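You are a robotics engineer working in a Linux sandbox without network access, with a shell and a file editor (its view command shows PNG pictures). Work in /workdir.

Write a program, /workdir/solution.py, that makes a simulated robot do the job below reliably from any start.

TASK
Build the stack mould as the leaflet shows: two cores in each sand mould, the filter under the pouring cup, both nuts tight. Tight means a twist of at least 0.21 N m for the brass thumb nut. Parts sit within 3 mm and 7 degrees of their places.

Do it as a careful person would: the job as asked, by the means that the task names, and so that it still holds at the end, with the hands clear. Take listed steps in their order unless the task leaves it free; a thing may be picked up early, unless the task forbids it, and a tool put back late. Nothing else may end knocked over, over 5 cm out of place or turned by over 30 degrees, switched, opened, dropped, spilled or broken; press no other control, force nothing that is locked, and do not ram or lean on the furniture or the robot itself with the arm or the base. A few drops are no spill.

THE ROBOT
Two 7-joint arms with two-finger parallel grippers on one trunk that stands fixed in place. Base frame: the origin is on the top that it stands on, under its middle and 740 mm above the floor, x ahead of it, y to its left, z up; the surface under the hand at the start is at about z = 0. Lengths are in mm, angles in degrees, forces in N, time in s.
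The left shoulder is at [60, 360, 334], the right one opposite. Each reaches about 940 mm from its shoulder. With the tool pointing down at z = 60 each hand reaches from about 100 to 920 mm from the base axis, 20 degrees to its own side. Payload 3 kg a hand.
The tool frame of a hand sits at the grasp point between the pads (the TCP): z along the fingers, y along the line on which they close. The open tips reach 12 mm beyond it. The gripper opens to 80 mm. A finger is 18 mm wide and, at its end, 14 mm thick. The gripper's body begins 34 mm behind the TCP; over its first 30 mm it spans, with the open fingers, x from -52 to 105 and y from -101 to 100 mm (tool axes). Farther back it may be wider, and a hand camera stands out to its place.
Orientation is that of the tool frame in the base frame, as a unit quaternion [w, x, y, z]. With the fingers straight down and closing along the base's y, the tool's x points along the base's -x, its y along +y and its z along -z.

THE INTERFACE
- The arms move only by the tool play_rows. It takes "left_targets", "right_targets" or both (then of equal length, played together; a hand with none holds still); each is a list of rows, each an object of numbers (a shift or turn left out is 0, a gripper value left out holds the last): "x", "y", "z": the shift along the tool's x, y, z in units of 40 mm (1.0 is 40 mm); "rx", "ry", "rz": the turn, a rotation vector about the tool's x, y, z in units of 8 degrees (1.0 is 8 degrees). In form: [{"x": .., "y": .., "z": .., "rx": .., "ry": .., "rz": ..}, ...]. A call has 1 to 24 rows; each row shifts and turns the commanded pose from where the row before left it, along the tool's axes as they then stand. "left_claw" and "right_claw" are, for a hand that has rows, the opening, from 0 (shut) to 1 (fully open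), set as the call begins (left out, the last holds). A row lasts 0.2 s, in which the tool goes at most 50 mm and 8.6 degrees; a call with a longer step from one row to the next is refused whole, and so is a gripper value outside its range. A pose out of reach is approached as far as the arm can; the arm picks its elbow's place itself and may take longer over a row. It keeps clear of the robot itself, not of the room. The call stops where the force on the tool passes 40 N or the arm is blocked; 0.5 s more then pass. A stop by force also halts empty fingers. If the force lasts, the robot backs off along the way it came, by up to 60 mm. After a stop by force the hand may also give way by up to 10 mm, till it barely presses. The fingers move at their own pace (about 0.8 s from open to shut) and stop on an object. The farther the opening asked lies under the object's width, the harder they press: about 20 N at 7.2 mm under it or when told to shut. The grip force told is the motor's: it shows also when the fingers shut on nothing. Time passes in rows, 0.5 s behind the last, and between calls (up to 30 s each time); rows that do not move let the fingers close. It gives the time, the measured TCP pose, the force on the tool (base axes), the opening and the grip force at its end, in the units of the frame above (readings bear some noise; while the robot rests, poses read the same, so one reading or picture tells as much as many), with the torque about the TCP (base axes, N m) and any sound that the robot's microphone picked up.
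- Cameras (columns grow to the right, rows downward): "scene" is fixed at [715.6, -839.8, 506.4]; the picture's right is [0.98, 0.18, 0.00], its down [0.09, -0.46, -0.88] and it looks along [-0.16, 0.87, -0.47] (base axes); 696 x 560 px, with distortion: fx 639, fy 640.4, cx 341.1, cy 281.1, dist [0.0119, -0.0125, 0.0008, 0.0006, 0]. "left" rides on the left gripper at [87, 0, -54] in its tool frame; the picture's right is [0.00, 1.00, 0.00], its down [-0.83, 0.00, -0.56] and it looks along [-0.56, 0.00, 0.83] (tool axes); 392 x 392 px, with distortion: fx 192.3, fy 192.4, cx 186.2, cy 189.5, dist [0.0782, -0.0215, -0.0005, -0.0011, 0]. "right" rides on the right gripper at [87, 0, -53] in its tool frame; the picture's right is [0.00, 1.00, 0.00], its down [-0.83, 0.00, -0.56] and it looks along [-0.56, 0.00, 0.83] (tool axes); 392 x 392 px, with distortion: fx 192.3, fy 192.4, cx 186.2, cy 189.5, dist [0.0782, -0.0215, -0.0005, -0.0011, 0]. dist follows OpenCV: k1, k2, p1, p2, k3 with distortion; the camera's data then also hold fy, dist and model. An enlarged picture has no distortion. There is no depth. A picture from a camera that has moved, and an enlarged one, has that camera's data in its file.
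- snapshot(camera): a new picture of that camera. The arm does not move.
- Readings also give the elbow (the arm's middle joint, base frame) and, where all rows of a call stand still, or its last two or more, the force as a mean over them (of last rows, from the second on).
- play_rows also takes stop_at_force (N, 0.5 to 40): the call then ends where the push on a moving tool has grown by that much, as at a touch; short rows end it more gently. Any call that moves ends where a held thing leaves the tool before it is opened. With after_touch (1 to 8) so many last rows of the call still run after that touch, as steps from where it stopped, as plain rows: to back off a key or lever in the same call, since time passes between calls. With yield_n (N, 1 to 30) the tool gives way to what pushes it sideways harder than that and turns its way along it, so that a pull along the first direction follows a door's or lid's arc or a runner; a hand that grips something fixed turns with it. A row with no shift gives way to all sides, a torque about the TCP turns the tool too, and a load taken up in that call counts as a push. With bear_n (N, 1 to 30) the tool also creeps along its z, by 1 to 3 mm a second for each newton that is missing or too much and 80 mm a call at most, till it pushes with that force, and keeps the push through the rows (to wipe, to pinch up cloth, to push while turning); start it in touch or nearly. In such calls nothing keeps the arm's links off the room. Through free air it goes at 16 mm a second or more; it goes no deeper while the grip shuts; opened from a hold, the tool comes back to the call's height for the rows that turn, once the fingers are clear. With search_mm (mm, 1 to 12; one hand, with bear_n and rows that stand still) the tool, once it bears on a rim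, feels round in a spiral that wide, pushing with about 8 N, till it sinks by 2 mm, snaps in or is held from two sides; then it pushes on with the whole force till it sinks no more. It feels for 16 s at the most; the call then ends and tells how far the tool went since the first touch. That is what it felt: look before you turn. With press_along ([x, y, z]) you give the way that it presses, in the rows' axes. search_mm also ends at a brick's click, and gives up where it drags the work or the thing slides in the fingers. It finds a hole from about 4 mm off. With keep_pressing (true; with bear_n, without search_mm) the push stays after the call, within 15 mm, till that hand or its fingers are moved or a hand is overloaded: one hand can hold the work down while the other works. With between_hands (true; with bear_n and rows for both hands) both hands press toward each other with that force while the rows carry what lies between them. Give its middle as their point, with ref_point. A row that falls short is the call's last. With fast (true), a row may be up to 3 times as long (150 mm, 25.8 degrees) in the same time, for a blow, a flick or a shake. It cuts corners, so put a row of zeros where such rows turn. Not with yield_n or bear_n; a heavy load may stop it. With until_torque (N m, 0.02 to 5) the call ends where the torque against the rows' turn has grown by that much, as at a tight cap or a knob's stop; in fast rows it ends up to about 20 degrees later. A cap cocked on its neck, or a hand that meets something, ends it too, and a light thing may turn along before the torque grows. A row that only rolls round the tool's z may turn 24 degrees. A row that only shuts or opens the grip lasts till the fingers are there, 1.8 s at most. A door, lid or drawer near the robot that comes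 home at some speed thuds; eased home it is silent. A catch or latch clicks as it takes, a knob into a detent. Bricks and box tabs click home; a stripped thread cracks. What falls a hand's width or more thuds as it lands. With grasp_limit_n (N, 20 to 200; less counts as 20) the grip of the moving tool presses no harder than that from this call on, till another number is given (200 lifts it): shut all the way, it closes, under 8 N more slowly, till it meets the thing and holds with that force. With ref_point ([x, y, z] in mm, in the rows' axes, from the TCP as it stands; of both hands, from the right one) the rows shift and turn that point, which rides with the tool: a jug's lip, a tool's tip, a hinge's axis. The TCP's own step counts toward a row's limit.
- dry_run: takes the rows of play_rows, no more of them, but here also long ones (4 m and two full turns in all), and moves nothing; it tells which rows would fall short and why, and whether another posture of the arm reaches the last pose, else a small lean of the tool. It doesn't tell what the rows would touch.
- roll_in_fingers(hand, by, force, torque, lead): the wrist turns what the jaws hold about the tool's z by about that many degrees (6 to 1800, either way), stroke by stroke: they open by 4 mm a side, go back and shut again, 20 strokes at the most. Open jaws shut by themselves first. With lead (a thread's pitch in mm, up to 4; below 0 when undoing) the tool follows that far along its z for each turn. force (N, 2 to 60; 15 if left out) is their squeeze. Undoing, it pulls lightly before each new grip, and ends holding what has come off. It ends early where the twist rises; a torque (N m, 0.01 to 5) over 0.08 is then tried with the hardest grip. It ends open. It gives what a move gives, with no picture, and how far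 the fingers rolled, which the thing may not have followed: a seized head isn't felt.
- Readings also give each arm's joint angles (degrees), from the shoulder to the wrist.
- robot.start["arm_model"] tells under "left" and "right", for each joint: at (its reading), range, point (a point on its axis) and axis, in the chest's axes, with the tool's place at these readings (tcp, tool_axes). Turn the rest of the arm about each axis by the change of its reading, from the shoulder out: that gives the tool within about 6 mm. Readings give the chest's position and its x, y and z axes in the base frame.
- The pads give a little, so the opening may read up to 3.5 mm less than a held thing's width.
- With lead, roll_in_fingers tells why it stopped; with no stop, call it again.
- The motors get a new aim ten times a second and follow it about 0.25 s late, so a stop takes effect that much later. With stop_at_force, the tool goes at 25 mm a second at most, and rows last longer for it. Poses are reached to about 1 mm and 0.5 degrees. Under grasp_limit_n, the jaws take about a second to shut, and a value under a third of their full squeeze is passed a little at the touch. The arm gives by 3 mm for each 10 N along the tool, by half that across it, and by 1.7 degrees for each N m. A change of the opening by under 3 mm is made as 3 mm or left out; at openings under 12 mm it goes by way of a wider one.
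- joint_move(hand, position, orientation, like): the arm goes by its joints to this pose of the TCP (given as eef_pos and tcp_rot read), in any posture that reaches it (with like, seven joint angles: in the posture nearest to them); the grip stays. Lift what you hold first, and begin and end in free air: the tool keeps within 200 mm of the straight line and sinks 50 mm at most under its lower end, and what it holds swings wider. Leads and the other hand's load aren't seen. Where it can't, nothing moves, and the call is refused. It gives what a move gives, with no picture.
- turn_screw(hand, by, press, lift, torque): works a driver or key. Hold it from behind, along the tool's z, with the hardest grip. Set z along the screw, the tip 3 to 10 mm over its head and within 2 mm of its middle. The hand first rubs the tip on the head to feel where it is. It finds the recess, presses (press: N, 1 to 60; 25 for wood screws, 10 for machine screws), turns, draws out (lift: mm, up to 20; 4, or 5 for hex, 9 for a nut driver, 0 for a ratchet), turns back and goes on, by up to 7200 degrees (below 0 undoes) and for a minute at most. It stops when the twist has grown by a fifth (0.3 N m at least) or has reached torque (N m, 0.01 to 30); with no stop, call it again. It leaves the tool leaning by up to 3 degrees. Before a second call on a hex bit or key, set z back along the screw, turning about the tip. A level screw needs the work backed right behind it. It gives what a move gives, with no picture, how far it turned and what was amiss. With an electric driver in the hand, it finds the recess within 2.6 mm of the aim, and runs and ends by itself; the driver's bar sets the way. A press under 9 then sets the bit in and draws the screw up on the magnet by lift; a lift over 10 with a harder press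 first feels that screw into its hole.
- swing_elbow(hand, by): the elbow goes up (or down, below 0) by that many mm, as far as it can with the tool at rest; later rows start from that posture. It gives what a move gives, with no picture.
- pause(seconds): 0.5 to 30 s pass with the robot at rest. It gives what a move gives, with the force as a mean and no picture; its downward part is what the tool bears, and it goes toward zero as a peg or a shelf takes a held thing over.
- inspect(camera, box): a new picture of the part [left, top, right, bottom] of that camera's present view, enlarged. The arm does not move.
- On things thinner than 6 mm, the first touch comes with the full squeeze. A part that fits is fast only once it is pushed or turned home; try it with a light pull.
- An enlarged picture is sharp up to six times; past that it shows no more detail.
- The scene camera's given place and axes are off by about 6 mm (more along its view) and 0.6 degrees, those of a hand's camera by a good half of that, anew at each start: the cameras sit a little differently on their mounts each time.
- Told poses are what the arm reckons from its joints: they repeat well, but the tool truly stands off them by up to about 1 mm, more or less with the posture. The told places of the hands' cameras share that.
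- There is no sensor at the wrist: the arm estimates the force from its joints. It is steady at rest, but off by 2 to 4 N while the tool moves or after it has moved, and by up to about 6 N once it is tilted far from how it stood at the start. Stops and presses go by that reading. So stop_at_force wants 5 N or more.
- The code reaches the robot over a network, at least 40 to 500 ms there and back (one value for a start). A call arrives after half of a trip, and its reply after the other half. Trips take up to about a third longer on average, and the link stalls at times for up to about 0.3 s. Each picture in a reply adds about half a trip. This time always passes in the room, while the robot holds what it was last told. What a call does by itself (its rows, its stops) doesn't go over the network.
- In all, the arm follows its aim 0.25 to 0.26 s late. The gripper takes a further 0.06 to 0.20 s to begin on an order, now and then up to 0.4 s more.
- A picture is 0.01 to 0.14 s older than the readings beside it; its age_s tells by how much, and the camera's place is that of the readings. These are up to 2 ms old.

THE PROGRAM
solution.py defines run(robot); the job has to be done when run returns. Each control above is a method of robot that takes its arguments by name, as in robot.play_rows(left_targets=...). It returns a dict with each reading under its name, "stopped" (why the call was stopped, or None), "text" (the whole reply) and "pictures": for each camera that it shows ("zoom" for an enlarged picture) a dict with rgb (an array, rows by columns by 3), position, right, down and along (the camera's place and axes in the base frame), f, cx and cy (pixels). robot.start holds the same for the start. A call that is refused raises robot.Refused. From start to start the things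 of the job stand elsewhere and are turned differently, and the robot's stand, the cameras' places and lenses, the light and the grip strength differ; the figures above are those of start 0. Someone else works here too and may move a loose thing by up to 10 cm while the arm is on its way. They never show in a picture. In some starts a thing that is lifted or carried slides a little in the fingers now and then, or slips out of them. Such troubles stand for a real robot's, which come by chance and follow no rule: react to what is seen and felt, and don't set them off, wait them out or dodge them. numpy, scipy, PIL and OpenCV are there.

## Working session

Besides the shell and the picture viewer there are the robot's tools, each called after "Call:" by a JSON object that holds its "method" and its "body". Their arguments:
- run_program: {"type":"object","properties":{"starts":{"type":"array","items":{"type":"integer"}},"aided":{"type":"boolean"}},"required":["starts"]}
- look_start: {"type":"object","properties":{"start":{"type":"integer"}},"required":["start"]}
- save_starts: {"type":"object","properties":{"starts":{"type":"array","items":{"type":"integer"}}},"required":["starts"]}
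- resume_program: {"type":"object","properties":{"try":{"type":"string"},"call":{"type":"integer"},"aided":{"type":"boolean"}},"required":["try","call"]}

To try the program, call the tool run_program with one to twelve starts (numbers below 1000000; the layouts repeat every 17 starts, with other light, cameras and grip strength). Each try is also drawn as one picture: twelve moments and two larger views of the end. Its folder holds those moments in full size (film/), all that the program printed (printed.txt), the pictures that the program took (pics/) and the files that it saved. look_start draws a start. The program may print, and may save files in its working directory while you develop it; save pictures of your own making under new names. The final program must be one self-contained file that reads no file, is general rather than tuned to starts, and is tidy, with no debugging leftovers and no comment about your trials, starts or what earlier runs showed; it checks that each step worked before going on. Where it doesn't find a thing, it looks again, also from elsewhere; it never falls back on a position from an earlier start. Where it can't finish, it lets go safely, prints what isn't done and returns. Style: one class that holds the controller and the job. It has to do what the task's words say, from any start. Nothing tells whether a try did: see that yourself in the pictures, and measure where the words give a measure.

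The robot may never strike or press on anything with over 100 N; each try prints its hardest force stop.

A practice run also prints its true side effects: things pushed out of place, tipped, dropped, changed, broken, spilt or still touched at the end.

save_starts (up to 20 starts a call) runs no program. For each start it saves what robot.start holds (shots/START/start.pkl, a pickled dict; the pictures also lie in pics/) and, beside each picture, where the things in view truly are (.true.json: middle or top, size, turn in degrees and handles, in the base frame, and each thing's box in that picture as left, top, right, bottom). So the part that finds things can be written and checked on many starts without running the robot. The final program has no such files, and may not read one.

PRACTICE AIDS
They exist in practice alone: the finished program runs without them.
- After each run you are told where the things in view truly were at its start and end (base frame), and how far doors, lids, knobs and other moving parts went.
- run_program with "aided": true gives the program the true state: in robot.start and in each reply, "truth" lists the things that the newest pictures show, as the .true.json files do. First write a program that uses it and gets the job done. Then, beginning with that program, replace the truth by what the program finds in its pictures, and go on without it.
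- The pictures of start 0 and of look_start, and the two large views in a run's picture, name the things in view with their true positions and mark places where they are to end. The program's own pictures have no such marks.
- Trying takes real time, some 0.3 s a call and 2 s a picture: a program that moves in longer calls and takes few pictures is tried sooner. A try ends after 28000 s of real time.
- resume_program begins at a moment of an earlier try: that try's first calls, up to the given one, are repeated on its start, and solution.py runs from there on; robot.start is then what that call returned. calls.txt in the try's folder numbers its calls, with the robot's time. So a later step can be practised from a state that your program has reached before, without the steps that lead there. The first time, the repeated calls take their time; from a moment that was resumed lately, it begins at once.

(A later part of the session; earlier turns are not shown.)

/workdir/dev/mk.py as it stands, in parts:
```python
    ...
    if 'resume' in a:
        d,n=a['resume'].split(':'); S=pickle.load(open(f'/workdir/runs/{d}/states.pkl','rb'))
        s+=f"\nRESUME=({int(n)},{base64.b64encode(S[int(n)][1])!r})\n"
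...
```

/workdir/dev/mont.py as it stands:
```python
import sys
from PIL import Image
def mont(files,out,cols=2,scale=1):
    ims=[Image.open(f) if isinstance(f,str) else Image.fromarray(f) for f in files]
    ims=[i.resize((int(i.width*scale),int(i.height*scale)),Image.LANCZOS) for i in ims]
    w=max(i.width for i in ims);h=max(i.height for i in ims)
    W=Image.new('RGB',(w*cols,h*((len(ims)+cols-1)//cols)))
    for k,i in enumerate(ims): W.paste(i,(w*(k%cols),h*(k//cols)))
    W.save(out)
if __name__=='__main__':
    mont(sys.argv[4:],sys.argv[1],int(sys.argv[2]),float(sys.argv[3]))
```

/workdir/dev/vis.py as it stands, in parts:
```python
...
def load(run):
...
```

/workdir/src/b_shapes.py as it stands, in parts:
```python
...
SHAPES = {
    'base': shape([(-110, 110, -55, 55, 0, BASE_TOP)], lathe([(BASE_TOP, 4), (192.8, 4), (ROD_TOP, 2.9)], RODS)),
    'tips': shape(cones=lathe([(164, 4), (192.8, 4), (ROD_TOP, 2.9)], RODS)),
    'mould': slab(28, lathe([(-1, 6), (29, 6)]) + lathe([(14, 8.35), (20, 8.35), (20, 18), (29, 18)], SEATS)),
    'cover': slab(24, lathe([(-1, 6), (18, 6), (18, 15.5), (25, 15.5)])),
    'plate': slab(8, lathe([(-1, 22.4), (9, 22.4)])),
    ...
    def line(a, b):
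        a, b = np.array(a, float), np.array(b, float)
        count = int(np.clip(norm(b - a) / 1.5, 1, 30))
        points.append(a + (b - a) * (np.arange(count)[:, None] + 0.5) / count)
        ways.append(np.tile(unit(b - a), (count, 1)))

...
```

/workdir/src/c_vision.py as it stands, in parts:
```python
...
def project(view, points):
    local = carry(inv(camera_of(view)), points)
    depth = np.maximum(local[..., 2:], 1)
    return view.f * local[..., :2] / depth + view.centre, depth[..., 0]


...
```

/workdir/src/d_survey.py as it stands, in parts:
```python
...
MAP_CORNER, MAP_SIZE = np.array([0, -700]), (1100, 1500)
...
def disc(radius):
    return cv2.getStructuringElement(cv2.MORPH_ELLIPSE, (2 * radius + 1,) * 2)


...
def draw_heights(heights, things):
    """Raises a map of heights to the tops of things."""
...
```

```bash
cd /workdir; ls runs | tail -8; cat dev/log.sh dev/seg.sh dev/show.py dev/x5.py dev/par.sh dev/t_plan.py dev/t_survey.py; sed -n 1,110p runs/030_start40/printed.txt | cut -c1-210 | grep -v "^      #" | head -70
```

```text
025_start37
026_start37
027_start37
028_start37
029_start37
030_start38
030_start40
030_start41
#!/bin/sh
# log.sh RUN [pattern]: condensed log
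f=$(ls -d /workdir/runs/$1* | head -1)/printed.txt
grep -v "^      #" $f | grep -v "^     [a-z]* \[" | sed 's/ s0.00//; s/^ *//; s/  */ /g; s/\[ /[/g; s/ \]/]/g' | grep -e "${2:-.}" | cut -c1-${3:-190}
#!/bin/sh
# seg.sh RUN FROMCALL TOCALL [width]: log between two calls
f=$(ls -d /workdir/runs/$1* | head -1)/printed.txt
awk -v a=$2 -v b=$3 '/^ *#[0-9]+ /{n=substr($1,2)+0} n>=a&&n<=b' $f | grep -v "^     [a-z]* \[" | sed 's/ s0.00//; s/^ *//; s/  */ /g; s/\[ /[/g; s/ \]/]/g; s/ q\[[^]]*\] sag[-0-9]*//; s/stopped in row \([0-9]*\) ([a-z]* hand):/r\1/; s/ M\[[^]]*\]//; s/\. / /g; s/\.\]/]/g' | cut -c1-${4:-175}
"""show.py RUN ids... : last fit(s) drawn on each view"""
exec(open('/workdir/dev/vis.py').read())
view,L,V=load(sys.argv[1]); ims=[]
for i in sys.argv[2:]:
    raw=i.endswith('r'); i=int(i.rstrip('r')); v=view(i); last={}
    for l in L:
        if i in l[1]: last[(l[0],l[6])]=l
    T=[(part(k,(v.tool if it else np.eye(4))@l[3]),[part(*o) for o in l[5]],it) for (k,it),l in last.items()] if not raw else []
    im=cv2.resize(v.rgb,None,fx=1.25,fy=1.25,interpolation=cv2.INTER_CUBIC)
    for t,oth,it in T:
        w=view(i)
        if it: w.screens=[]
        e=find_edges(t,w,oth,1.)
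        if e is None: continue
        s=(e.strength*np.exp(-0.5*(e.where/np.maximum(0.26*e.scale,0.7)[:,None])**2)).sum(1)
        for u,k in zip(e.pixels,s): cv2.circle(im,tuple(np.int32(((u+0.5)*1.25-0.5)*16)),16,(0,255,0) if k>0.4 else (255,0,0),-1,cv2.LINE_AA,4)
    cv2.putText(im,str(i),(5,22),0,0.7,(255,255,0),2); ims.append(im)
mont(ims,'/tmp/m.png',min(4,len(ims)),1)
def experiment(s):
    s.build()
    if s.steps: return
    s.use('left'); h='left'
    for nut in [t for t in s.stack if t.kind=='nut']:
        g=frame(nut.pose[:3,3]+(0,0,15.5)); g=g@spin(yaw_of(h,g@DOWN)[0]-yaw_of(h,g@DOWN)[1]+20)@DOWN
        s.travel(raised(g,40),42); s.lower(g,3)
        s.reply=s.robot.play_rows(left_targets=[{}]*3,left_claw=0,grasp_limit_n=200)
        out=[]
        for k in range(12):
            s.reply=s.robot.play_rows(left_targets=[{'rz':0.125*(k>0)},{},{}])
            out.append((round(float(yaw_of(h,s.tool())[0]),1),s.reply['left_moment'][2]))
            if abs(out[-1][1]-out[0][1])>0.5: break
        print('TWIST',out,s.reply['left_gripper_force'],s.reply.get('sound'))
        s.aim[h]=s.tool(); s.play([s.tool()]*3); s.move(raised(s.tool(),40))
    s.park()
export OMP_NUM_THREADS=1
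(python $1 17 18 19 20 21 22 23 24 25 > /tmp/a.txt 2>&1 & python $1 26 27 28 29 30 31 32 33 > /tmp/b.txt 2>&1; wait); cat /tmp/a.txt /tmp/b.txt
exec(open('/workdir/dev/vis.py').read())
STEP={'mould':(0,17),'core':(37,31),'cover':(0,129),'filter':(0,147),'plate':(0,153),'collar':(75,161),'nut':(75,173),'cup':(0,153)}
def info(h,p): return f"{p[:3,3].round()} tw {yaw_of(h,p)[1]:.0f} tilt {np.degrees(np.arcsin(p[2,0])):.0f} roll {np.degrees(np.arcsin(p[2,1])):.0f}"
def layout(s):
    S,past,bench,F=pickle.load(open(f'/tmp/sv{s}.pkl','rb'))
    bench=bench_heights(S,past,[f for f in F if f.kind in LONG])
    want=dict(base=1,mould=4,cover=1,plate=1,core=8,filter=1,collar=2,nut=2,cup=1)
    for f in F:
        if f.kind in ('core','filter') and middle(f)[0]>750 and middle(f)[1]>0: f.kind='collar'; f.solid=SHAPES['collar']; f.pose=frame((*middle(f)[:2],10))
    F=[f for k,n in want.items() for f in sorted([f for f in F if f.kind==k and (height_at(widened(bench)[-1],middle(f))<50)],key=lambda f:-f.score)[:n]]
    for f in F:
        if f.kind=='core':
            t=min([t for t in truth(s) if t['name']=='white core'],key=lambda t:norm(middle(f)-t['centre']))
            if norm(middle(f)-t['centre'])<20: f.pose=frame(t['centre'])@spin(t['yaw']-90)@pitch(t['tilt'])@frame((0,0,-12))
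    return past,bench,F
if __name__=='__main__':
  for s in map(int,sys.argv[1:]):
    s%=17
    past,bench,F=layout(s); base=F[0]; print('==',s); t0=time.time()
    done=[base]; left=F[1:]
    for n,step in enumerate(leaflet()):
      goal=base.pose@frame((step.x,0,step.z))
      for k in range(3):
        things=sorted((t for t in left if t.kind==step.kind),key=lambda t:norm(middle(t)-goal[:3,3])); P=[]
        for staging in (0,1):
            for t in things:
                room=widened(draw_heights(bench,done+[f for f in left if f is not t]))
                if not staging: P=[p for h in SIDE for p in direct_plans(h,t,goal,room,widened(draw_heights(bench,left)) if t.kind=='mould' else room)]
                elif t.kind not in LONG: P=[p for h in SIDE for p in staging_plans(h,t,room,past)]
                if P: break
            if P: break
        if not P:
            print(' ',n+1,'NONE',step.kind,[desc(t) for t in things]); left=[f for f in left if not things or f is not things[0]]; break
        p=min(P,key=lambda p:p.cost)
        if p.cost>6.5 or not p.final: print(f'  {n+1} {t.kind} lean {lean(t.pose):.0f} {p.hand[0]} {"" if p.final else "STAGE"} c{p.cost:.1f}',info(p.hand,p.pick),'->',info(p.hand,p.place))
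        if p.final: left=[f for f in left if f is not t]; break
        t.pose=p.place@inv(p.pick)@p.pose
        if lean(t.pose)<60: t.pose=frame((*middle(t)[:2],height_at(bench,middle(t))))
      done.append(part(step.kind,goal))
exec(open('/workdir/dev/vis.py').read())
import collections
for s in map(int,sys.argv[1:]):
    S=stations(s); t1=time.time()
    past=past_table(S); table=past<12
    F=find_long_parts(S,table,[]); t2=time.time()
    bench=bench_heights(S,past,F); F+=find_round_parts(S,table,bench,F)
    pickle.dump((S,past,bench,F),open(f'/tmp/sv{s-17}.pkl','wb'))
    c=collections.Counter(t.kind for t in F); want=dict(base=1,mould=4,cover=1,plate=1,core=8,filter=1,collar=2,nut=2,cup=1)
    print('==',s-17,round(t2-t1),round(time.time()-t2),'BAD' ,{k:c[k]-n for k,n in want.items() if c[k]!=n})
    for k,n in want.items():
        T=sorted([t for t in F if t.kind==k],key=lambda t:-t.score)
        for i,t in enumerate(T):
            if i>=n or (t.score<0.45) or (lean(t.pose)>3 and k not in ('core','mould')): print('    ','XTRA' if i>=n else '',t.kind,middle(t).round(0),round(lean(t.pose)),round(t.score,2))
    for t in truth(s):
        k=KIND.get(t['name']); d=min([(np.linalg.norm(middle(f)-t['centre']),abs(min(lean(f.pose),180-lean(f.pose))-t['tilt'])) for f in F if f.kind==k]+[(999,0)])
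        if d[0]>6 or d[1]>12: print('   MISS',k,t['centre'],t['tilt'],np.round(d))
   calib left [-1.82 -2.77  0.85] [-0.08 -0.01  0.1 ] [0.74 0.63 0.66 0.78]
   calib right [-1.05  3.75  1.48] [ 0.16 -0.   -0.  ] [0.83 0.76 0.73 0.78]
    swing_elbow 26 t 131.8 [400.0, -469.6, 330.8] elbow [-27.2, -275.9, 636.9] q [-34 -36  15 152  10  63 -26] None None None 
   study v34 True nut [670.8 424.9  18.5] yaw 3.5 lean 4.2 s0.62 -> nut [669.2 424.9  17.7] yaw 0.0 lean 0.0 s0.76 
   study v37 True nut [649.3 366.1  18.5] yaw 1.1 lean 7.5 s0.55 -> nut [648.3 364.9  17.7] yaw 0.0 lean 0.0 s0.76 
      dry_run right hand would fall short: row 1 (row 1: the arm would meet the robot's body; short by 137.0 mm and 3.0 degrees; another posture of the arm reaches the last pose)
      dry_run right hand would fall short: row 1 (row 1: joint 2, 4 at its end (1 is at the shoulder); short by 414.0 mm and 32.0 degrees; no clear posture reaches the last pose from here; it does with the tool
      dry_run right hand would fall short: row 1 (row 1: the arm would meet the robot's body; short by 429.0 mm and 61.0 degrees; no clear posture reaches the last pose from here; it does with the tool turned b
   !play: stopped in row 24 (right hand): the force on the tool passed its limit at 54 N (the readings are from after the stop); the commanded pose is now the measured one
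   !study: stopped in row 24 (right hand): the force on the tool passed its limit at 54 N (the readings are from after the stop); the commanded pose is now the measured one
   !survey: stopped in row 24 (right hand): the force on the tool passed its limit at 54 N (the readings are from after the stop); the commanded pose is now the measured one
Trying again: stopped in row 24 (right hand): the force on the tool passed its limit at 54 N (the readings are from after the stop); the commanded pose is now the measured one
   study v64 True filter [661.4 -91.3   5.1] yaw -24.5 lean 77.0 s0.48 -> core [661.3 -87.5   8.6] yaw -1.3 lean 89.7 s0.69 | true [662.0, -88.0, 8.0] -1.0 90
     base [502.5  25.   97. ] yaw 93.6 lean 0.0 s0.56
     mould [465.8 231.7  22.7] yaw 0.0 lean 0.1 s0.96
     plate [465.9 408.2  23.8] yaw -0.1 lean 1.1 s0.90
     mould [ 464.9 -153.1   24.4] yaw -0.0 lean 0.3 s0.83
     cover [465.9 319.6  20.6] yaw 0.1 lean 0.9 s0.81
     mould [ 464.9 -329.2   24.6] yaw -0.0 lean 0.3 s0.78
     mould [ 464.9 -241.4   24.4] yaw -0.1 lean 1.4 s0.71
     filter [402.5  -7.7   8.9] yaw -0.0 lean 0.0 s0.69
     core [ 457.7 -403.8   12. ] yaw -0.0 lean 0.0 s0.68
     core [ 529.7 -397.7   12. ] yaw 0.0 lean 0.0 s0.74
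     cup [625.9 289.7  35.9] yaw 0.0 lean 0.0 s0.64
     nut [649.2 364.9  17.2] yaw 0.0 lean 0.0 s0.53
     core [ 590.1 -243.7   22. ] yaw -0.0 lean 0.0 s0.68
     core [ 614.  -121.9   22. ] yaw -0.0 lean 0.0 s0.64
     core [ 636.1 -403.    12. ] yaw 0.0 lean 0.0 s0.72
     core [661.3 -87.5   8.6] yaw -1.3 lean 89.7 s0.69
     core [ 663.3 -364.2   22. ] yaw 0.0 lean 0.0 s0.66
     core [ 675.3 -270.7   22. ] yaw -0.0 lean 0.0 s0.71
     collar [594.1 386.1  16. ] yaw -0.0 lean 0.0 s0.79
     nut [670.6 425.2  17.3] yaw -0.0 lean 0.0 s0.61
     collar [593.2 425.1  16. ] yaw -0.0 lean 0.0 s0.77
  SURVEY missing [] t 244.6
STEP 1 mould 0 call 126 t 245 real 377
  PLAN 0.1s mould [ 464.9 -153.1   24.4] yaw -0.0 lean 0.3 s0.83 right final True c4.0 [ 457.  -151.8   37. ] tw -73 tilt 0 roll -10 -> [501.8  16.9  43.5] tw 8 tilt 0 roll -10
   holder v65 base [500.9  24.8  97.2] yaw 93.3 lean 0.0 s0.56 moved [-1.52 -0.24  0.25] sup [0.74] | true [502.0, 25.0, 97.0] 93.0 0
   holder v66 base [501.   24.7  97.3] yaw 93.3 lean 0.0 s0.56 moved [ 0.01 -0.06  0.04] sup [0.73 0.71] | true [502.0, 25.0, 97.0] 93.0 0
   confirm v67 True mould [ 464.  -151.7   24.3] yaw -0.1 lean 0.3 s0.83 moved [-0.9  1.4 -0.1] sup [0.79] | true [465.0, -152.0, 24.0] 180.0 0
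   confirm v68 True mould [ 464.  -151.8   24.4] yaw -0.1 lean 0.2 s0.83 moved [-0.  -0.1  0.1] sup [0.78 0.81] | true [465.0, -152.0, 24.0] 180.0 0
   held v69 turn 0.2 shift [ 0.35  0.44 -0.08] sup [0.79] mould [499.9  25.  231.4] yaw 93.4 lean 0.4 s0.00 | true [501.0, 25.0, 231.0] -86.0 1
   held v70 turn 0.1 shift [0.02 0.03 0.01] sup [0.8] mould [500.9  25.  201.2] yaw 93.4 lean 0.1 s0.00 | true [502.0, 25.0, 201.0] -86.0 0
   ledge 177 r0 True h169.6
   held v71 turn 0.0 shift [ 0.   -0.01  0.03] sup [0.79] mould [500.5  25.4 175.1] yaw 93.4 lean 0.4 s0.00 | true [501.0, 25.0, 175.0] -86.0 1
   ledge 150.5 r0 True h143.4
   insert True
   seated v72 True mould [501.6  26.1  31.3] yaw 93.4 lean 0.0 s0.00 off [0.6 1.4 0. ] sup [0.81] | true [503.0, 26.0, 31.0] -87.0 0
STEP 2 core -37 call 153 t 302 real 477
  PLAN 1.4s core [ 614.  -121.9   22. ] yaw -0.0 lean 0.0 s0.64 right final True c2.0 [ 614.6 -120.9   39.3] tw -8 tilt 14 roll -0 -> [504.4  -9.8  60.6] tw -26 tilt 14 roll 0
   confirm v73 True core [ 612.2 -120.8   22. ] yaw 0.0 lean 0.0 s0.64 moved [-1.8  1.1 -0. ] sup [0.66] | true [613.0, -121.0, 22.0] 42.0 0
   confirm v74 True core [ 612.  -120.7   22. ] yaw 0.0 lean 0.0 s0.64 moved [-0.2  0.1 -0. ] sup [0.52 0.64] | true [613.0, -121.0, 22.0] 42.0 0
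```

```bash
cd /workdir; dev/seg.sh 030_start40 10 75 220 | head -70; ls runs/030_start40 runs/030_start40/film; cat dev/vis.py
```

```text
#10 t13 r n10 [605.1 -170.5 440] e[0.1 -0.4 -0.4] r0.2 F[-1 -1 -1] w80.0 g0.1 
#17 t21 r n12 [399.7 -469.2 329.9] e[-0.3 0.8 -0.1] r0.4 F[1 -0 1] w80.0 g0.1 
#18 t23 l n6 [484 330.8 440.5] e[0.2 0.3 0.1] r0.3 F[-0 -1 -1] w80.0 g0.0 
#25 t30 l n7 [693.9 290.6 439.6] e[0.1 0.1 -0.8] r0.3 F[0 -1 1] w80.0 g0.1 
#36 t51 l n24 [516.1 236.6 127.6] e[0.5 0.4 -0.5] r0.2 F[-1 -1 0] w80.0 g0.0 
#39 t59 l n28 [460.2 80.9 90.7] e[0.2 1.9 0.3] r1.8 F[-2 8 6] w80.0 g0.0 
#41 t64 l n15 [502.3 292.8 131.5] e[-0.1 -1.2 3.4] r1.2 F[-1 -0 -1] w80.0 g0.1 
#43 t70 l n21 [507.6 169 128.6] e[0.2 -0.7 0.5] r0.6 F[-1 -1 -0] w80.0 g0.1 
calib left [-1.82 -2.77 0.85] [-0.08 -0.01 0.1] [0.74 0.63 0.66 0.78]
#45 t75 l n15 [400.4 469.5 330.8] e[0.4 -0.5 0.8] r0.2 F[-1 -0 -1] w80.0 g0.1 
#50 t81 r n12 [506.2 -182.3 133.5] e[-0.5 0.6 -0.2] r0.1 F[-0 -1 -1] w80.0 g0.0 
#52 t85 r n13 [579.7 -143.4 94.8] e[-0.4 -0.7 -0.4] r0.2 F[0 -1 -1] w80.0 g0.0 
#54 t88 r n9 [504 -305.4 134.4] e[-0.5 -0.3 0.7] r0.1 F[0 0 0] w80.0 g0.0 
#56 t94 r n17 [514.4 -245.2 134.4] e[-0.1 0.6 0.7] r0.2 F[0 -1 -1] w80.0 g0.1 
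calib right [-1.05 3.75 1.48] [0.16 -0 -0] [0.83 0.76 0.73 0.78]
#58 t130 r n24 [399.6 -469.5 330.3] e[-0.4 0.5 0.3] r0.3 F[1 1 -1] w80.0 g0.1 
swing_elbow 26 t 131.8 [400.0, -469.6, 330.8] elbow [-27.2, -275.9, 636.9] q [-34 -36 15 152 10 63 -26] None None None 
#63 t138 l n16 [647.5 427.2 90.8] e[0.3 0.2 0.1] r0.1 F[-2 -0 0] w80.0 g0.1 
#65 t142 l n15 [760.5 419 90.2] e[-0.3 -0.4 -0.5] r0.3 F[0 -1 -1] w80.0 g0.2 
#67 t147 l n17 [731.9 373.6 90.8] e[0.3 -0.4 0.1] r0.2 F[0 -0 -0] w80.0 g0.1 
study v34 True nut [670.8 424.9 18.5] yaw 3.5 lean 4.2 s0.62 -> nut [669.2 424.9 17.7] yaw 0.0 lean 0.0 s0.76 
#72 t152 l n5 [610.5 414.2 90.2] e[0.2 0.5 -0.4] r0.2 F[-0 -1 -1] w80.0 g0.2 
#74 t155 l n6 [715 309.1 90.3] e[0 0.1 -0.3] r0.2 F[-1 -0 0] w80.0 g0.0 
runs/030_start40:
calls.txt
film
film.png
pics
printed.txt
solution.py
states.pkl
views.pkl

runs/030_start40/film:
00_0s.png
01_57s.png
02_138s.png
03_194s.png
04_331s.png
05_514s.png
06_810s.png
07_1064s.png
08_1312s.png
09_1531s.png
10_1910s.png
11_2302s.png
import sys,glob,pickle,json,time
sys.path.insert(0,'/workdir/dev')
from mont import mont
for f in sorted(glob.glob('/workdir/src/[a-z]_*.py')): exec(compile(open(f).read(),f,'exec'))
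def q2R(q): return Rotation.from_quat([q[1],q[2],q[3],q[0]]).as_matrix()
def mkview(e,h=None,corr=None):
    p=e['pic'];l=e['last']
    if h is None: h=min(('left','right'),key=lambda h:np.linalg.norm(np.array(l[h+'_eef_pos'])-p['position']))
    tool=frame(l[h+'_eef_pos'],q2R(l[h+'_tcp_rot']))
    told=frame(p['position'],np.c_[p['right'],p['down'],p['along']])
    return Record(hand=h,rgb=p['rgb'],image=cv2.GaussianBlur(np.float32(p['rgb']),(0,0),0.9),tool=tool,mount=np.linalg.inv(tool)@told,correction=np.eye(4) if corr is None else corr[h],f=p['f'],centre=np.array([p['cx'],p['cy']]),
        gripper=Record(solid=hand_shape(l[h+'_grip_width']),pose=tool),screens=[],tag=e['tag'])
def thing(kind,pose): return part(kind,pose)
def draw(view,things,scale=2,others=()):
    im=cv2.resize(view.rgb,None,fx=scale,fy=scale,interpolation=cv2.INTER_CUBIC)
    for t in things:
        e=find_edges(t,view,others,1.)
        if e is None: continue
        s=(e.strength*np.exp(-0.5*(e.where/np.maximum(0.2*e.scale,0.7)[:,None])**2)).sum(1)
        for u,k in zip(e.pixels,s): cv2.circle(im,tuple(np.int32(((u+0.5)*scale-0.5)*16)),16,(0,255,0) if k>0.4 else (255,0,0),-1,cv2.LINE_AA,4)
    return im
def desc(t):
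    return f"{t.kind} {middle(t).round(2)} yaw {heading(t.pose[:3,0]):.2f} lean {lean(t.pose):.2f}"
def survey(s): return pickle.load(open(glob.glob(f'/workdir/runs/01[23]_start{s}')[0]+'/log.pkl','rb'))
KIND={'mould stack base':'base','sand mould':'mould','white core':'core','brown cover mould':'cover','foam filter':'filter','blue clamp plate':'plate','spacer collar':'collar'}
def truth(s):
    T={}
    for c in ['scene','left','right']:
        for t in json.load(open(f'/workdir/shots/{s%17}/pics/000_{c}.true.json'))['things']: T[tuple(t['centre'])]=t
    return list(T.values())
PAL=np.array([(0,0,0),(40,130,100),(120,85,60),(110,110,130),(255,255,255),(230,210,120),(150,40,50),(60,90,230),(200,160,0),(255,100,0),(0,0,90)],np.uint8)
def stations(s):
    L=survey(s)
    S=[[mkview(e,st[:-1]) for e in L if e['tag'].startswith(st+'_')] for st in ('right0','right1','left0','left1')]
    T=[t for t in truth(s) if KIND.get(t['name']) in ('mould','cover','plate') and t['tilt']==0]
    for A in (S[:2],S[2:]):
        c=colour_cast(A[0]+A[1]); corr=np.eye(4)
        for v in A[0]+A[1]: v.labels=label(v,c); v.labels*=1-silhouette(v.gripper,v); v.correction=corr
        for t in sorted(T,key=lambda t:np.linalg.norm(camera_of(A[0][0])[:2,3]+[100,0]-t['centre'][:2]))[:1]:
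            m=part(KIND[t['name']],frame(np.array(t['centre'])-[0,0,t['size'][2]/2])@spin(t['yaw']))
            fit(m,showing(m,A[0]+A[1]),(0,0,0.3,0.3,0.3,0),9,calibrate=True)
    return S
def load(run):
    V,L=pickle.load(open(glob.glob(f'/workdir/runs/{run}*')[0]+'/views.pkl','rb'))
    def view(i,corr=None,intool=False):
        d=V[i]; rgb=cv2.imdecode(d['png'],1)
        v=Record(rgb=rgb,image=cv2.GaussianBlur(np.float32(rgb),(0,0),0.9),f=d['f'],tool=d['tool'],centre=d['centre'],mount=d['mount'],correction=d['correction'].copy() if corr is None else corr,
            gripper=Record(solid=hand_shape(d['width']),pose=d['tool']),screens=[part(d['held'][0],d['tool']@d['held'][1])] if d['held'] else [],id=i,truth=d['truth'],hand=d['hand'])
        if d['cast'] is not None: v.labels=label(v,d['cast'])
        if intool: v.tool=np.eye(4); v.screens=[]; v.gripper=Record(solid=v.gripper.solid,pose=np.eye(4))
        return v
    return view,L,V
```

```bash
cd /workdir; dev/seg.sh 030_start40 76 100 260 | head -40; grep -n "#8[0-9]\|#9[0-9]" runs/030_start40/printed.txt | cut -c1-260 | head; sed -n 78,96p runs/030_start40/calls.txt | cut -c1-200
```

```text
#76 t160 l n16 [731.8 359.8 90.6] e[0.1 0.4 -0] r0.2 F[0 -1 -1] w80.0 g0.0 
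study v37 True nut [649.3 366.1 18.5] yaw 1.1 lean 7.5 s0.55 -> nut [648.3 364.9 17.7] yaw 0.0 lean 0.0 s0.76 
#78 t164 l n13 [399.8 470.3 329.2] e[-0.2 0.3 -0.8] r0.4 F[0 -1 -1] w80.0 g0.1 
dry_run right hand would fall short: row 1 (row 1: the arm would meet the robot's body; short by 137.0 mm and 3.0 degrees; another posture of the arm reaches the last pose)
dry_run right hand would fall short: row 1 (row 1: joint 2, 4 at its end (1 is at the shoulder); short by 414.0 mm and 32.0 degrees; no clear posture reaches the last pose from here; it does with the tool turned by [-1.0, 15.0, -1.0] degrees about the base axe
dry_run right hand would fall short: row 1 (row 1: the arm would meet the robot's body; short by 429.0 mm and 61.0 degrees; no clear posture reaches the last pose from here; it does with the tool turned by [21.0, 21.0, -2.0] degrees about the base axes)
!play: r24 the force on the tool passed its limit at 54 N (the readings are from after the stop); the commanded pose is now the measured one
!study: r24 the force on the tool passed its limit at 54 N (the readings are from after the stop); the commanded pose is now the measured one
!survey: r24 the force on the tool passed its limit at 54 N (the readings are from after the stop); the commanded pose is now the measured one
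Trying again: r24 the force on the tool passed its limit at 54 N (the readings are from after the stop); the commanded pose is now the measured one
#86 t175 r n1 [165 2.6 185.2] e[0 0.1 0.9] r0.2 F[0 0 2] w80.0 g0.1 
#87 t176 r n3 [164.5 2.3 245.8] e[-0.5 -0.3 0.6] r0.9 F[-0 -1 -1] w80.0 g0.1 
#88 t179 r n9 [248.7 -190.7 440.2] e[-2.1 -1.1 -0.2] r0.5 F[-0 0 -2] w80.0 g0.0 
#95 t186 r n10 [561.2 -129.7 440.8] e[0.4 -0.1 0.4] r0.2 F[-1 -1 -1] w80.0 g0.1 
37:      #86 t175 r n1 [165.    2.6 185.2] e[0.  0.1 0.9] r0.2 F[0. 0. 2.] M[-0.27  0.35  0.  ] w80.0 g0.1 q[  0 -42  75  20] sag76  
38:      #87 t176 r n3 [164.5   2.3 245.8] e[-0.5 -0.3  0.6] r0.9 F[-0. -1. -1.] M[-0.03 -0.08 -0.04] w80.0 g0.1 q[  6 -47  64  23] sag83  
39:      #88 t179 r n9 [ 248.7 -190.7  440.2] e[-2.1 -1.1 -0.2] r0.5 F[-0.  0. -2.] M[-0.03  0.14 -0.08] w80.0 g0.0 q[ -1 -51  23  14] sag20  
40:      #95 t186 r n10 [ 561.2 -129.7  440.8] e[ 0.4 -0.1  0.4] r0.2 F[-1. -1. -1.] M[-0.04 -0.06  0.  ] w80.0 g0.1 q[-6 12 32 26] sag2  
756:      #800 t1453 r n4 [ 638.6 -301.9   40.5] e[0.1 0.4 0.4] r0.3 F[-0.  0.  0.] M[-0.18  0.11  0.05] w28.1 g0.1 q[-14  35  21 -94] sag7  
757:      #801 t1455 r n1 [ 638.6 -302.1   40.6] e[ 0.  -0.2  0.1] r0.2 F[-0.  0.  1.] M[-0.2   0.08  0.02] w14.4 g16.7 q[-14  35  21 -94] sag7  
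758:      #802 t1456 r n3 [ 638.1 -302.5   57.1] e[-0.5 -0.4  0.5] r0.0 F[-0.  1. -1.] M[-0.28 -0.08 -0.15] w14.8 g17.3 q[-14  32  20 -93] sag5  
759:      #803 t1461 r n17 [497.7  61.2 202.1] e[-0.5 -0.6  0.4] r0.3 F[1. 0. 1.] M[-0.07  0.21  0.12] w14.8 g16.6 q[ 25  14  19 -22] sag1  
761:      #805 t1463 r n1 [497.7  61.3 202.2] e[-0.5 -0.1  0.5] r0.2 F[0. 0. 1.] M[-0.1   0.15  0.07] w14.8 g17.6 q[ 26  14  18 -21] sag1  
762:      #806 t1464 r n4 [497.7  61.1 168. ] e[-0.5 -0.3  0.3] r0.3 F[-1.  0.  1.] M[-0.07 -0.11 -0.02] w14.8 g17.3 q[ 27  19  17 -20] sag2  
78 164.2 s play_rows
79 164.8 s dry_run
80 165.3 s dry_run
81 165.7 s dry_run
82 166.2 s dry_run
83 166.6 s dry_run
84 167.1 s dry_run
85 173.6 s play_rows
86 174.8 s play_rows
87 176.3 s play_rows
88 179.1 s play_rows
89 179.6 s inspect
90 180.3 s inspect
91 181.0 s inspect
92 181.8 s inspect
93 182.5 s inspect
94 183.2 s inspect
95 186.4 s play_rows
96 186.9 s inspect
```

View /workdir/runs/030_start40/film.png

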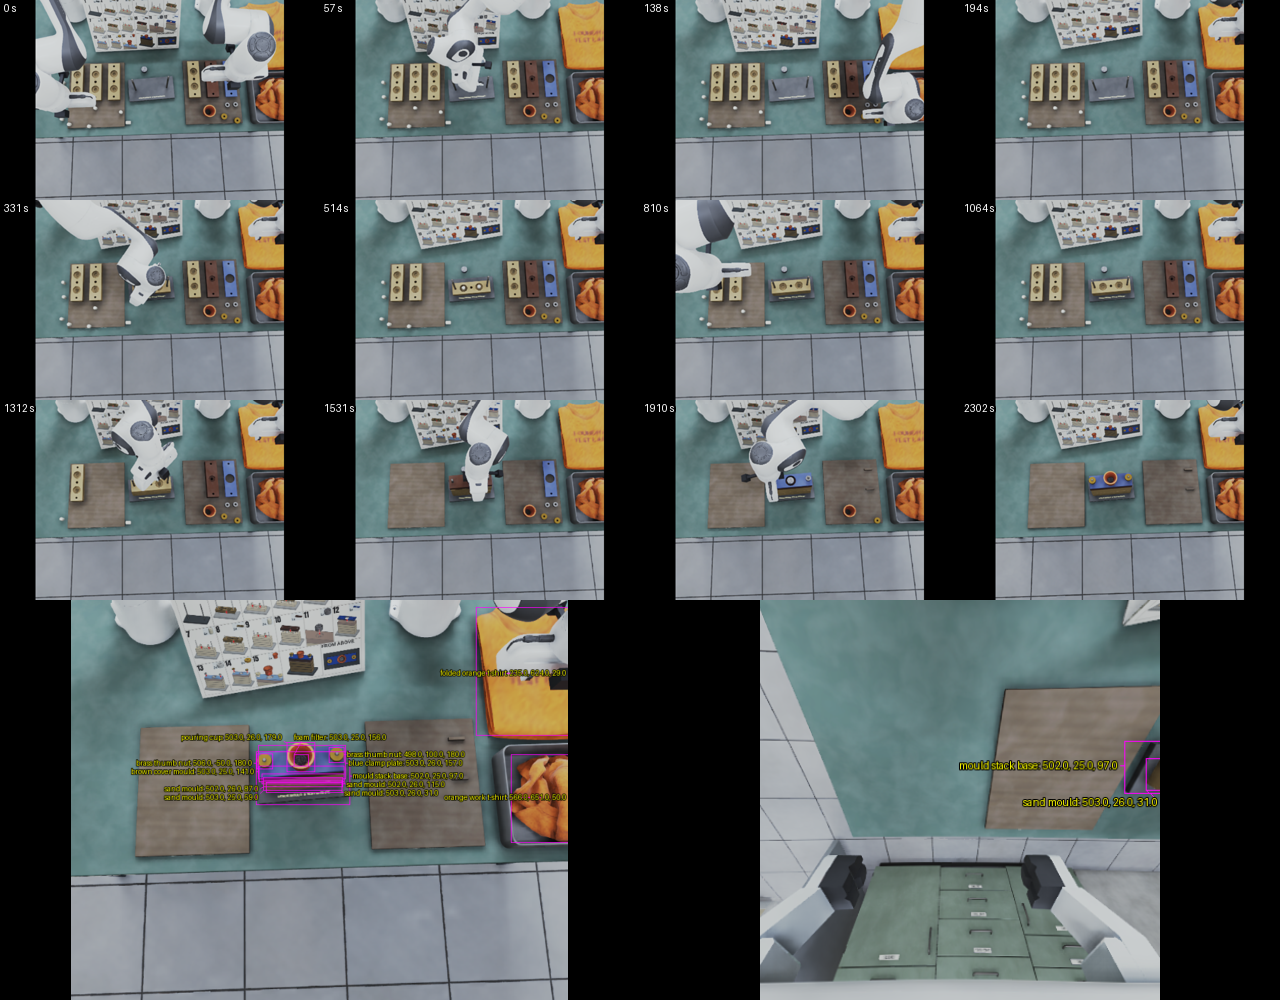

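```bash
cd /workdir; cat > dev/state.py <<'E'
exec(open('/workdir/dev/vis.py').read())
import zlib
def states(run): return pickle.load(open(glob.glob(f'/workdir/runs/{run}*')[0]+'/states.pkl','rb'))
def state(run,n=None):
    S=states(run); n=max(k for k in S if n is None or k<=n)
    d=Record(**pickle.loads(zlib.decompress(S[n][1]))); d.bench=np.float32(d.bench); d.past=np.float32(d.past); d.call=n
    for t in d.stack+d.loose: t.solid=SHAPES[t.kind]
    return d
def mapimg(d,scale=0.6):
    h=draw_heights(d.bench,d.stack+d.loose)
    im=cv2.applyColorMap(np.uint8(np.sqrt(h.clip(0,280)/280)*255),cv2.COLORMAP_TURBO)[...,::-1].copy()
    im[d.past>0]//=2
    for x in range(0,1100,100): cv2.line(im,(0,x),(20,x),(255,255,255),2); cv2.putText(im,str(x),(22,x+8),0,0.8,(255,255,255),2)
    for y in range(0,1500,100): cv2.putText(im,str(y-700),(y-25,1090),0,0.8,(255,255,255),2)
    return cv2.resize(im,None,fx=scale,fy=scale,interpolation=cv2.INTER_AREA)
if __name__=='__main__' and sys.argv[0].endswith('state.py'):
    mont([mapimg(state(*(a.split(':')[0],int(a.split(':')[1])) if ':' in a else (a,)),0.5) for a in sys.argv[1:]],'/tmp/m.png',2,1)
E
python dev/state.py 030_start40:130 030_start38 030_start41; dev/log.sh 030_start38 "PLAN\|STEP\|Trying" 170 | tail -24
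```

```text
STEP 19 nut 75 call 794 t 1604 real 2439
PLAN 2.1s nut [637.5 511.7 13.4] yaw -2.7 lean 49.9 s0.71 left final False c7.1 [637.2 512.4 24.8] tw -62 tilt 26 roll 3 -> [520.3 459.9 31.3] tw -27 tilt 48 roll -0
Trying again: the nut is not in the fingers
STEP 19 nut 75 call 835 t 1653 real 2533
PLAN 4.8s nut [718.1 551.8 7.3] yaw -0.0 lean 0.0 s0.77 left final False c2.9 [719.4 549.5 16.1] tw -31 tilt 32 roll -0 -> [480.3 419.8 27.5] tw 7 tilt 24 roll 0
Trying again: stopped in row 3 (left hand): the force on the tool passed its limit at 51 N (the readings are from after the stop); the commanded pose is now the measured 
STEP 19 nut 75 call 871 t 1709 real 2666
PLAN 4.6s nut [717.8 551.6 7.2] yaw 0.0 lean 0.0 s0.71 left final False c2.9 [719.1 549.3 16.1] tw -31 tilt 32 roll 0 -> [480.3 419.8 27.6] tw 7 tilt 24 roll 0
Trying again: stopped in row 4 (left hand): the force on the tool passed its limit at 57 N (the readings are from after the stop); the commanded pose is now the measured 
STEP 19 nut 75 call 907 t 1767 real 2809
PLAN 5.8s nut [717.7 552. 7.3] yaw -0.0 lean 0.0 s0.66 left final False c2.9 [719. 549.7 16.1] tw -31 tilt 32 roll 0 -> [480.3 419.8 27.6] tw 7 tilt 24 roll 0
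Trying again: stopped in row 3 (left hand): the force on the tool passed its limit at 51 N (the readings are from after the stop); the commanded pose is now the measured 
STEP 19 nut 75 call 953 t 1853 real 2972
PLAN 1.0s None
Trying again: no nut is found that can be gripped
STEP 19 nut 75 call 984 t 1885 real 3025
PLAN 3.3s nut [718. 552.1 7.2] yaw -0.0 lean 0.0 s0.68 left final False c2.9 [719.3 549.8 16.1] tw -31 tilt 32 roll 0 -> [480.3 419.8 27.6] tw 7 tilt 24 roll 0
Trying again: stopped in row 3 (left hand): the force on the tool passed its limit at 48 N (the readings are from after the stop); the commanded pose is now the measured 
STEP 19 nut 75 call 1021 t 1943 real 3172
PLAN 4.3s nut [717.7 551.5 7.3] yaw 0.0 lean 0.0 s0.76 left final False c2.9 [719.1 549.2 16.1] tw -31 tilt 32 roll -0 -> [480.3 419.8 27.5] tw 7 tilt 24 roll 0
Trying again: stopped in row 3 (left hand): the force on the tool passed its limit at 53 N (the readings are from after the stop); the commanded pose is now the measured 
STEP 19 nut 75 call 1058 t 2014 real 3316
PLAN 3.2s nut [717.9 551.4 7.2] yaw -0.0 lean 0.0 s0.67 left final False c2.9 [719.3 549.1 16.1] tw -31 tilt 32 roll 0 -> [480.3 419.8 27.6] tw 7 tilt 24 roll 0
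Trying again: stopped in row 4 (left hand): the force on the tool passed its limit at 57 N (the readings are from after the stop); the commanded pose is now the measured 
```

View /tmp/m.png

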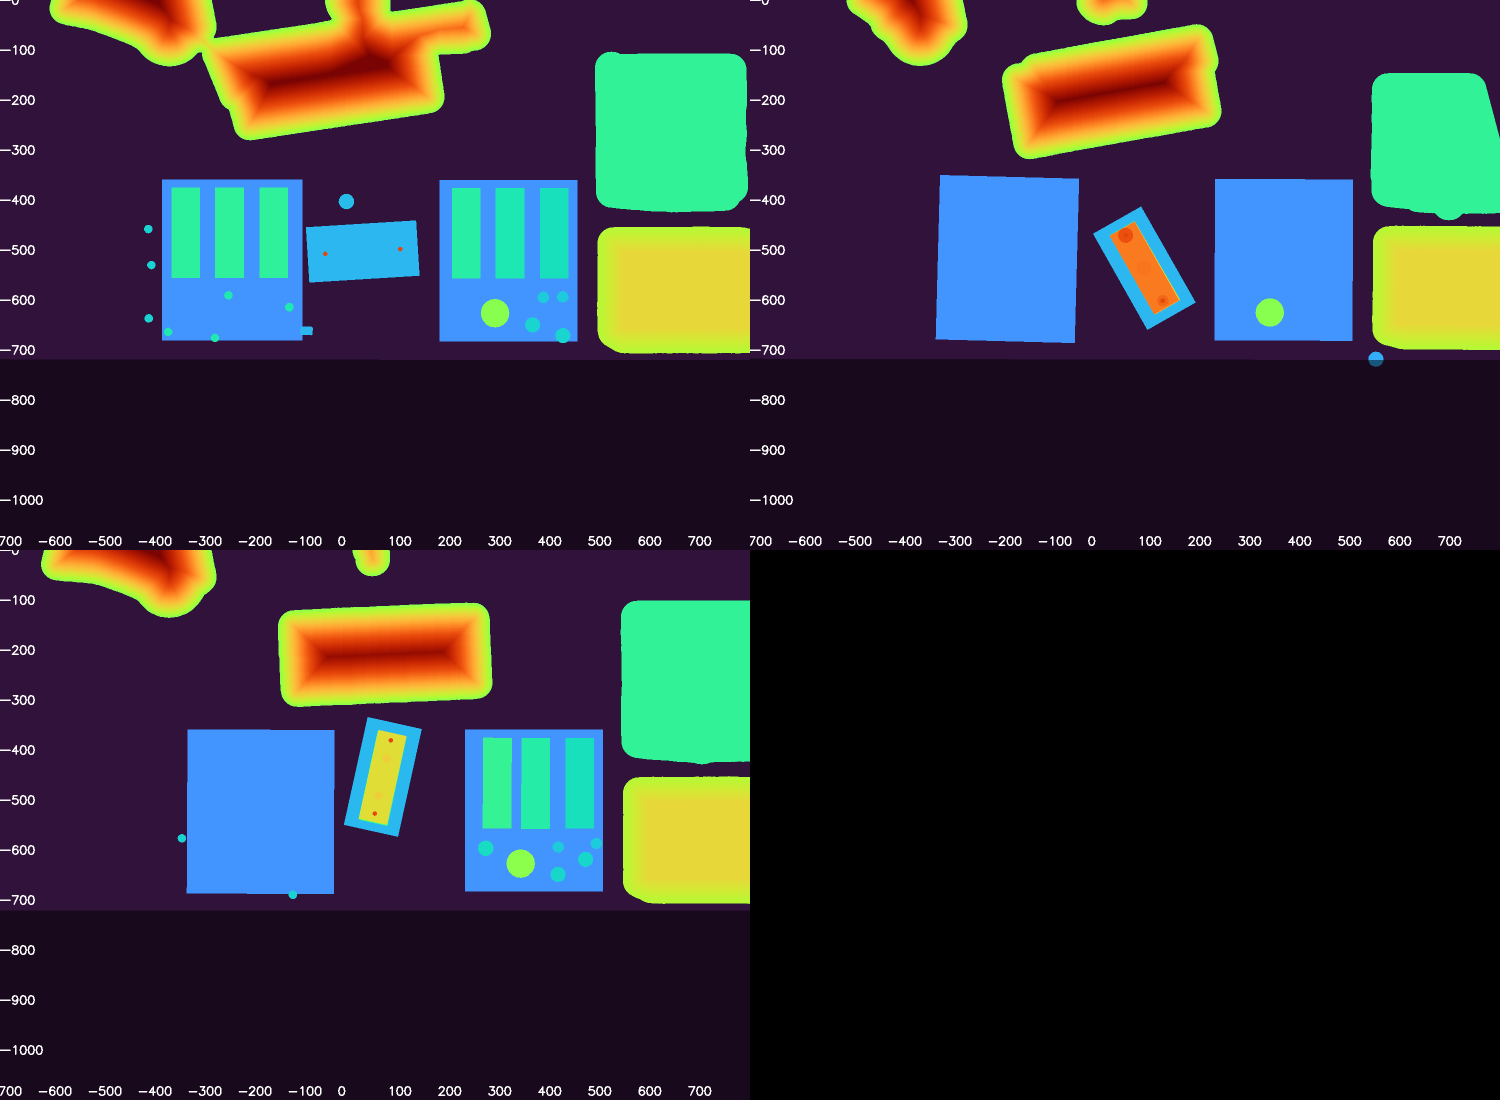

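View /workdir/runs/030_start38/film.png

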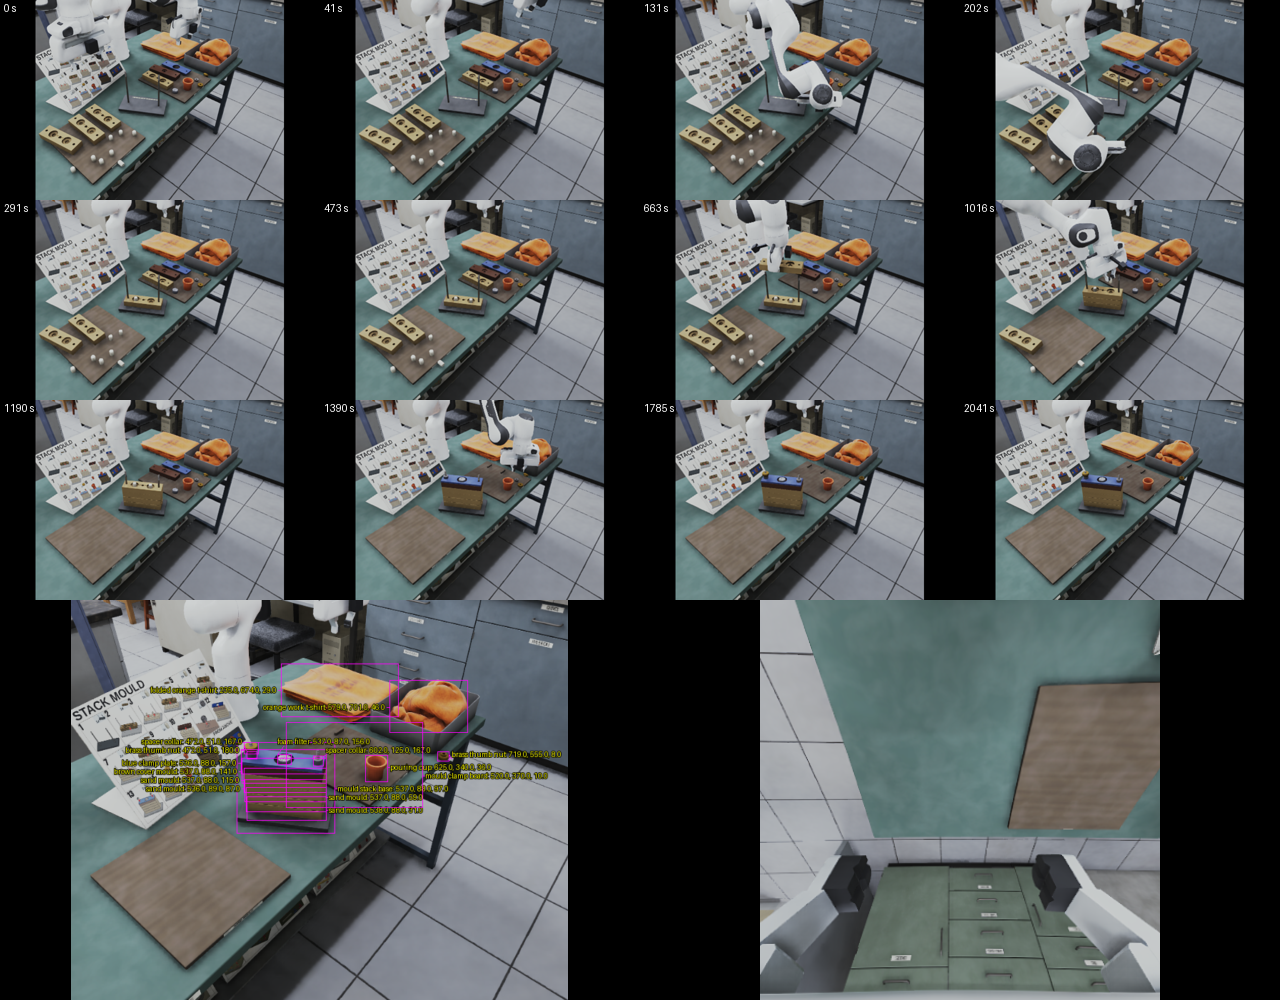

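```bash
cd /workdir; dev/seg.sh 030_start38 794 800 200 | head -3;  dev/seg.sh 030_start38 800 812 200 | head -16; dev/seg.sh 030_start38 836 846 200 | head -14; python - <<'E'
import json
for c in ['scene','left','right']:
    for t in json.load(open(f'/workdir/shots/4/pics/000_{c}.true.json'))['things']:
        if 'shirt' in t['name'] or 'bin' in t['name'] or 'board' in t['name'] or 'leaf' in t['name'] or 'tub' in t['name']: print(c,{k:v for k,v in t.items() if k!='box'})
E
```

```text
#796 t1612 l n16 [637.8 513 100.7] e[0.6 0.6 2.2] r0.3 F[-1 0 1] w42.9 g0.0 
confirm v278 True nut [637.6 511.8 13.1] yaw -3.0 lean 50.2 s0.71 moved [0 0.1 -0.3] sup [0.67] 
#798 t1614 l n5 [637.2 512.2 54.2] e[-0.1 -0.3 1] r0.2 F[-3 -1 1] w42.9 g0.0 
#800 t1617 l n4 [637.5 512.3 42.4] e[0.2 -0.3 0.3] r0.2 F[-1 0 1] w42.9 g0.1 
#801 t1619 l n6 [637.3 512.9 25.1] e[0 0.3 0.2] r0.4 F[-2 3 1] w42.9 g0.1 
#802 t1620 l n1 [637.1 512.9 25.3] e[-0.2 0 0.2] r0.2 F[-1 3 1] w27.4 g15.3 
#803 t1622 l n2 [637.2 512.6 41.2] e[0.1 -0.3 -0.1] r0.1 F[-1 -0 -3] w27.4 g20.1 
!play: the nut is not in the fingers
!attempt: the nut is not in the fingers
Trying again: the nut is not in the fingers
#805 t1625 l n1 [610.2 500.6 104.9] e[0.3 0.1 0] r0.2 F[-0 0 1] w42.4 g0.0 
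#806 t1627 l n3 [609.6 500.5 164.6] e[-0.6 -0.1 -0.3] r0.1 F[-1 3 1] w42.4 g0.0 
#807 t1630 l n12 [424.1 320.2 440.1] e[-0.7 0.2 -0.3] r0.3 F[-1 1 2] w80.0 g0.1 
#836 t1672 r n11 [399.9 -469 329] e[-0.1 1 -1] r0.3 F[-1 3 1] w79.6 g0.1 
PLAN 4.8s nut [718.1 551.8 7.3] yaw -0.0 lean 0.0 s0.77 left final False c2.9 [719.4 549.5 16.1] tw -31 tilt 32 roll -0 -> [480.3 419.8 27.5] tw 7 tilt 24 roll 0
#838 t1677 l n18 [719 549.8 83.6] e[-0.4 0.3 1.1] r0.3 F[-2 -1 4] w41.0 g0.3 
confirm v304 True nut [718.2 554.3 7.3] yaw -0.0 lean 0.0 s0.77 moved [0.1 2.5 0] sup [0.43] 
!play: r3 the force on the tool passed its limit at 51 N (the readings are from after the stop); the commanded pose is now the measured one
!attempt: r3 the force on the tool passed its limit at 51 N (the readings are from after the stop); the commanded pose is now the measured one
Trying again: r3 the force on the tool passed its limit at 51 N (the readings are from after the stop); the commanded pose is now the measured one
#841 t1680 l n1 [722.4 550.3 82.4] e[0 -0.1 0.2] r0.4 F[-3 -0 4] w41.2 g0.5 
#842 t1682 l n3 [722.6 550.6 141.2] e[0.2 0.3 -1.2] r0.3 F[-2 -1 -1] w41.0 g0.0 
#843 t1685 l n14 [482.8 298 439.5] e[-1.1 -0.3 -0.9] r0.3 F[-0 -0 -0] w80.0 g0.1 
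```

```bash
cd /workdir; cat > /tmp/a.py <<'E'
exec(open('/workdir/dev/state.py').read())
view,L,V=load('030_start38'); d=state('030_start38'); ims=[]
for i in (277,304):
    v=view(i); im=v.rgb.copy(); ims.append(im)
for i in range(279,304):
    v=view(i); u,z=project(v,[(719,555,8)])
    if v.hand=='left' and (u>0).all() and (u<len(v.rgb)).all():
        im=v.rgb.copy()
        e=np.argwhere((d.bench>70)&(cv2.erode(d.bench,disc(1))<20))[::6]+MAP_CORNER
        for zz,c in ((0,(0,255,0)),(75,(255,0,255))):
            for p in project(v,np.c_[e,np.full(len(e),zz)])[0]: cv2.circle(im,tuple(np.int32(p)),1,c,-1)
        ims.append(im)
mont(ims,'/tmp/m.png',min(3,len(ims)),1)
E
python /tmp/a.py
```

```text
(no output)
```

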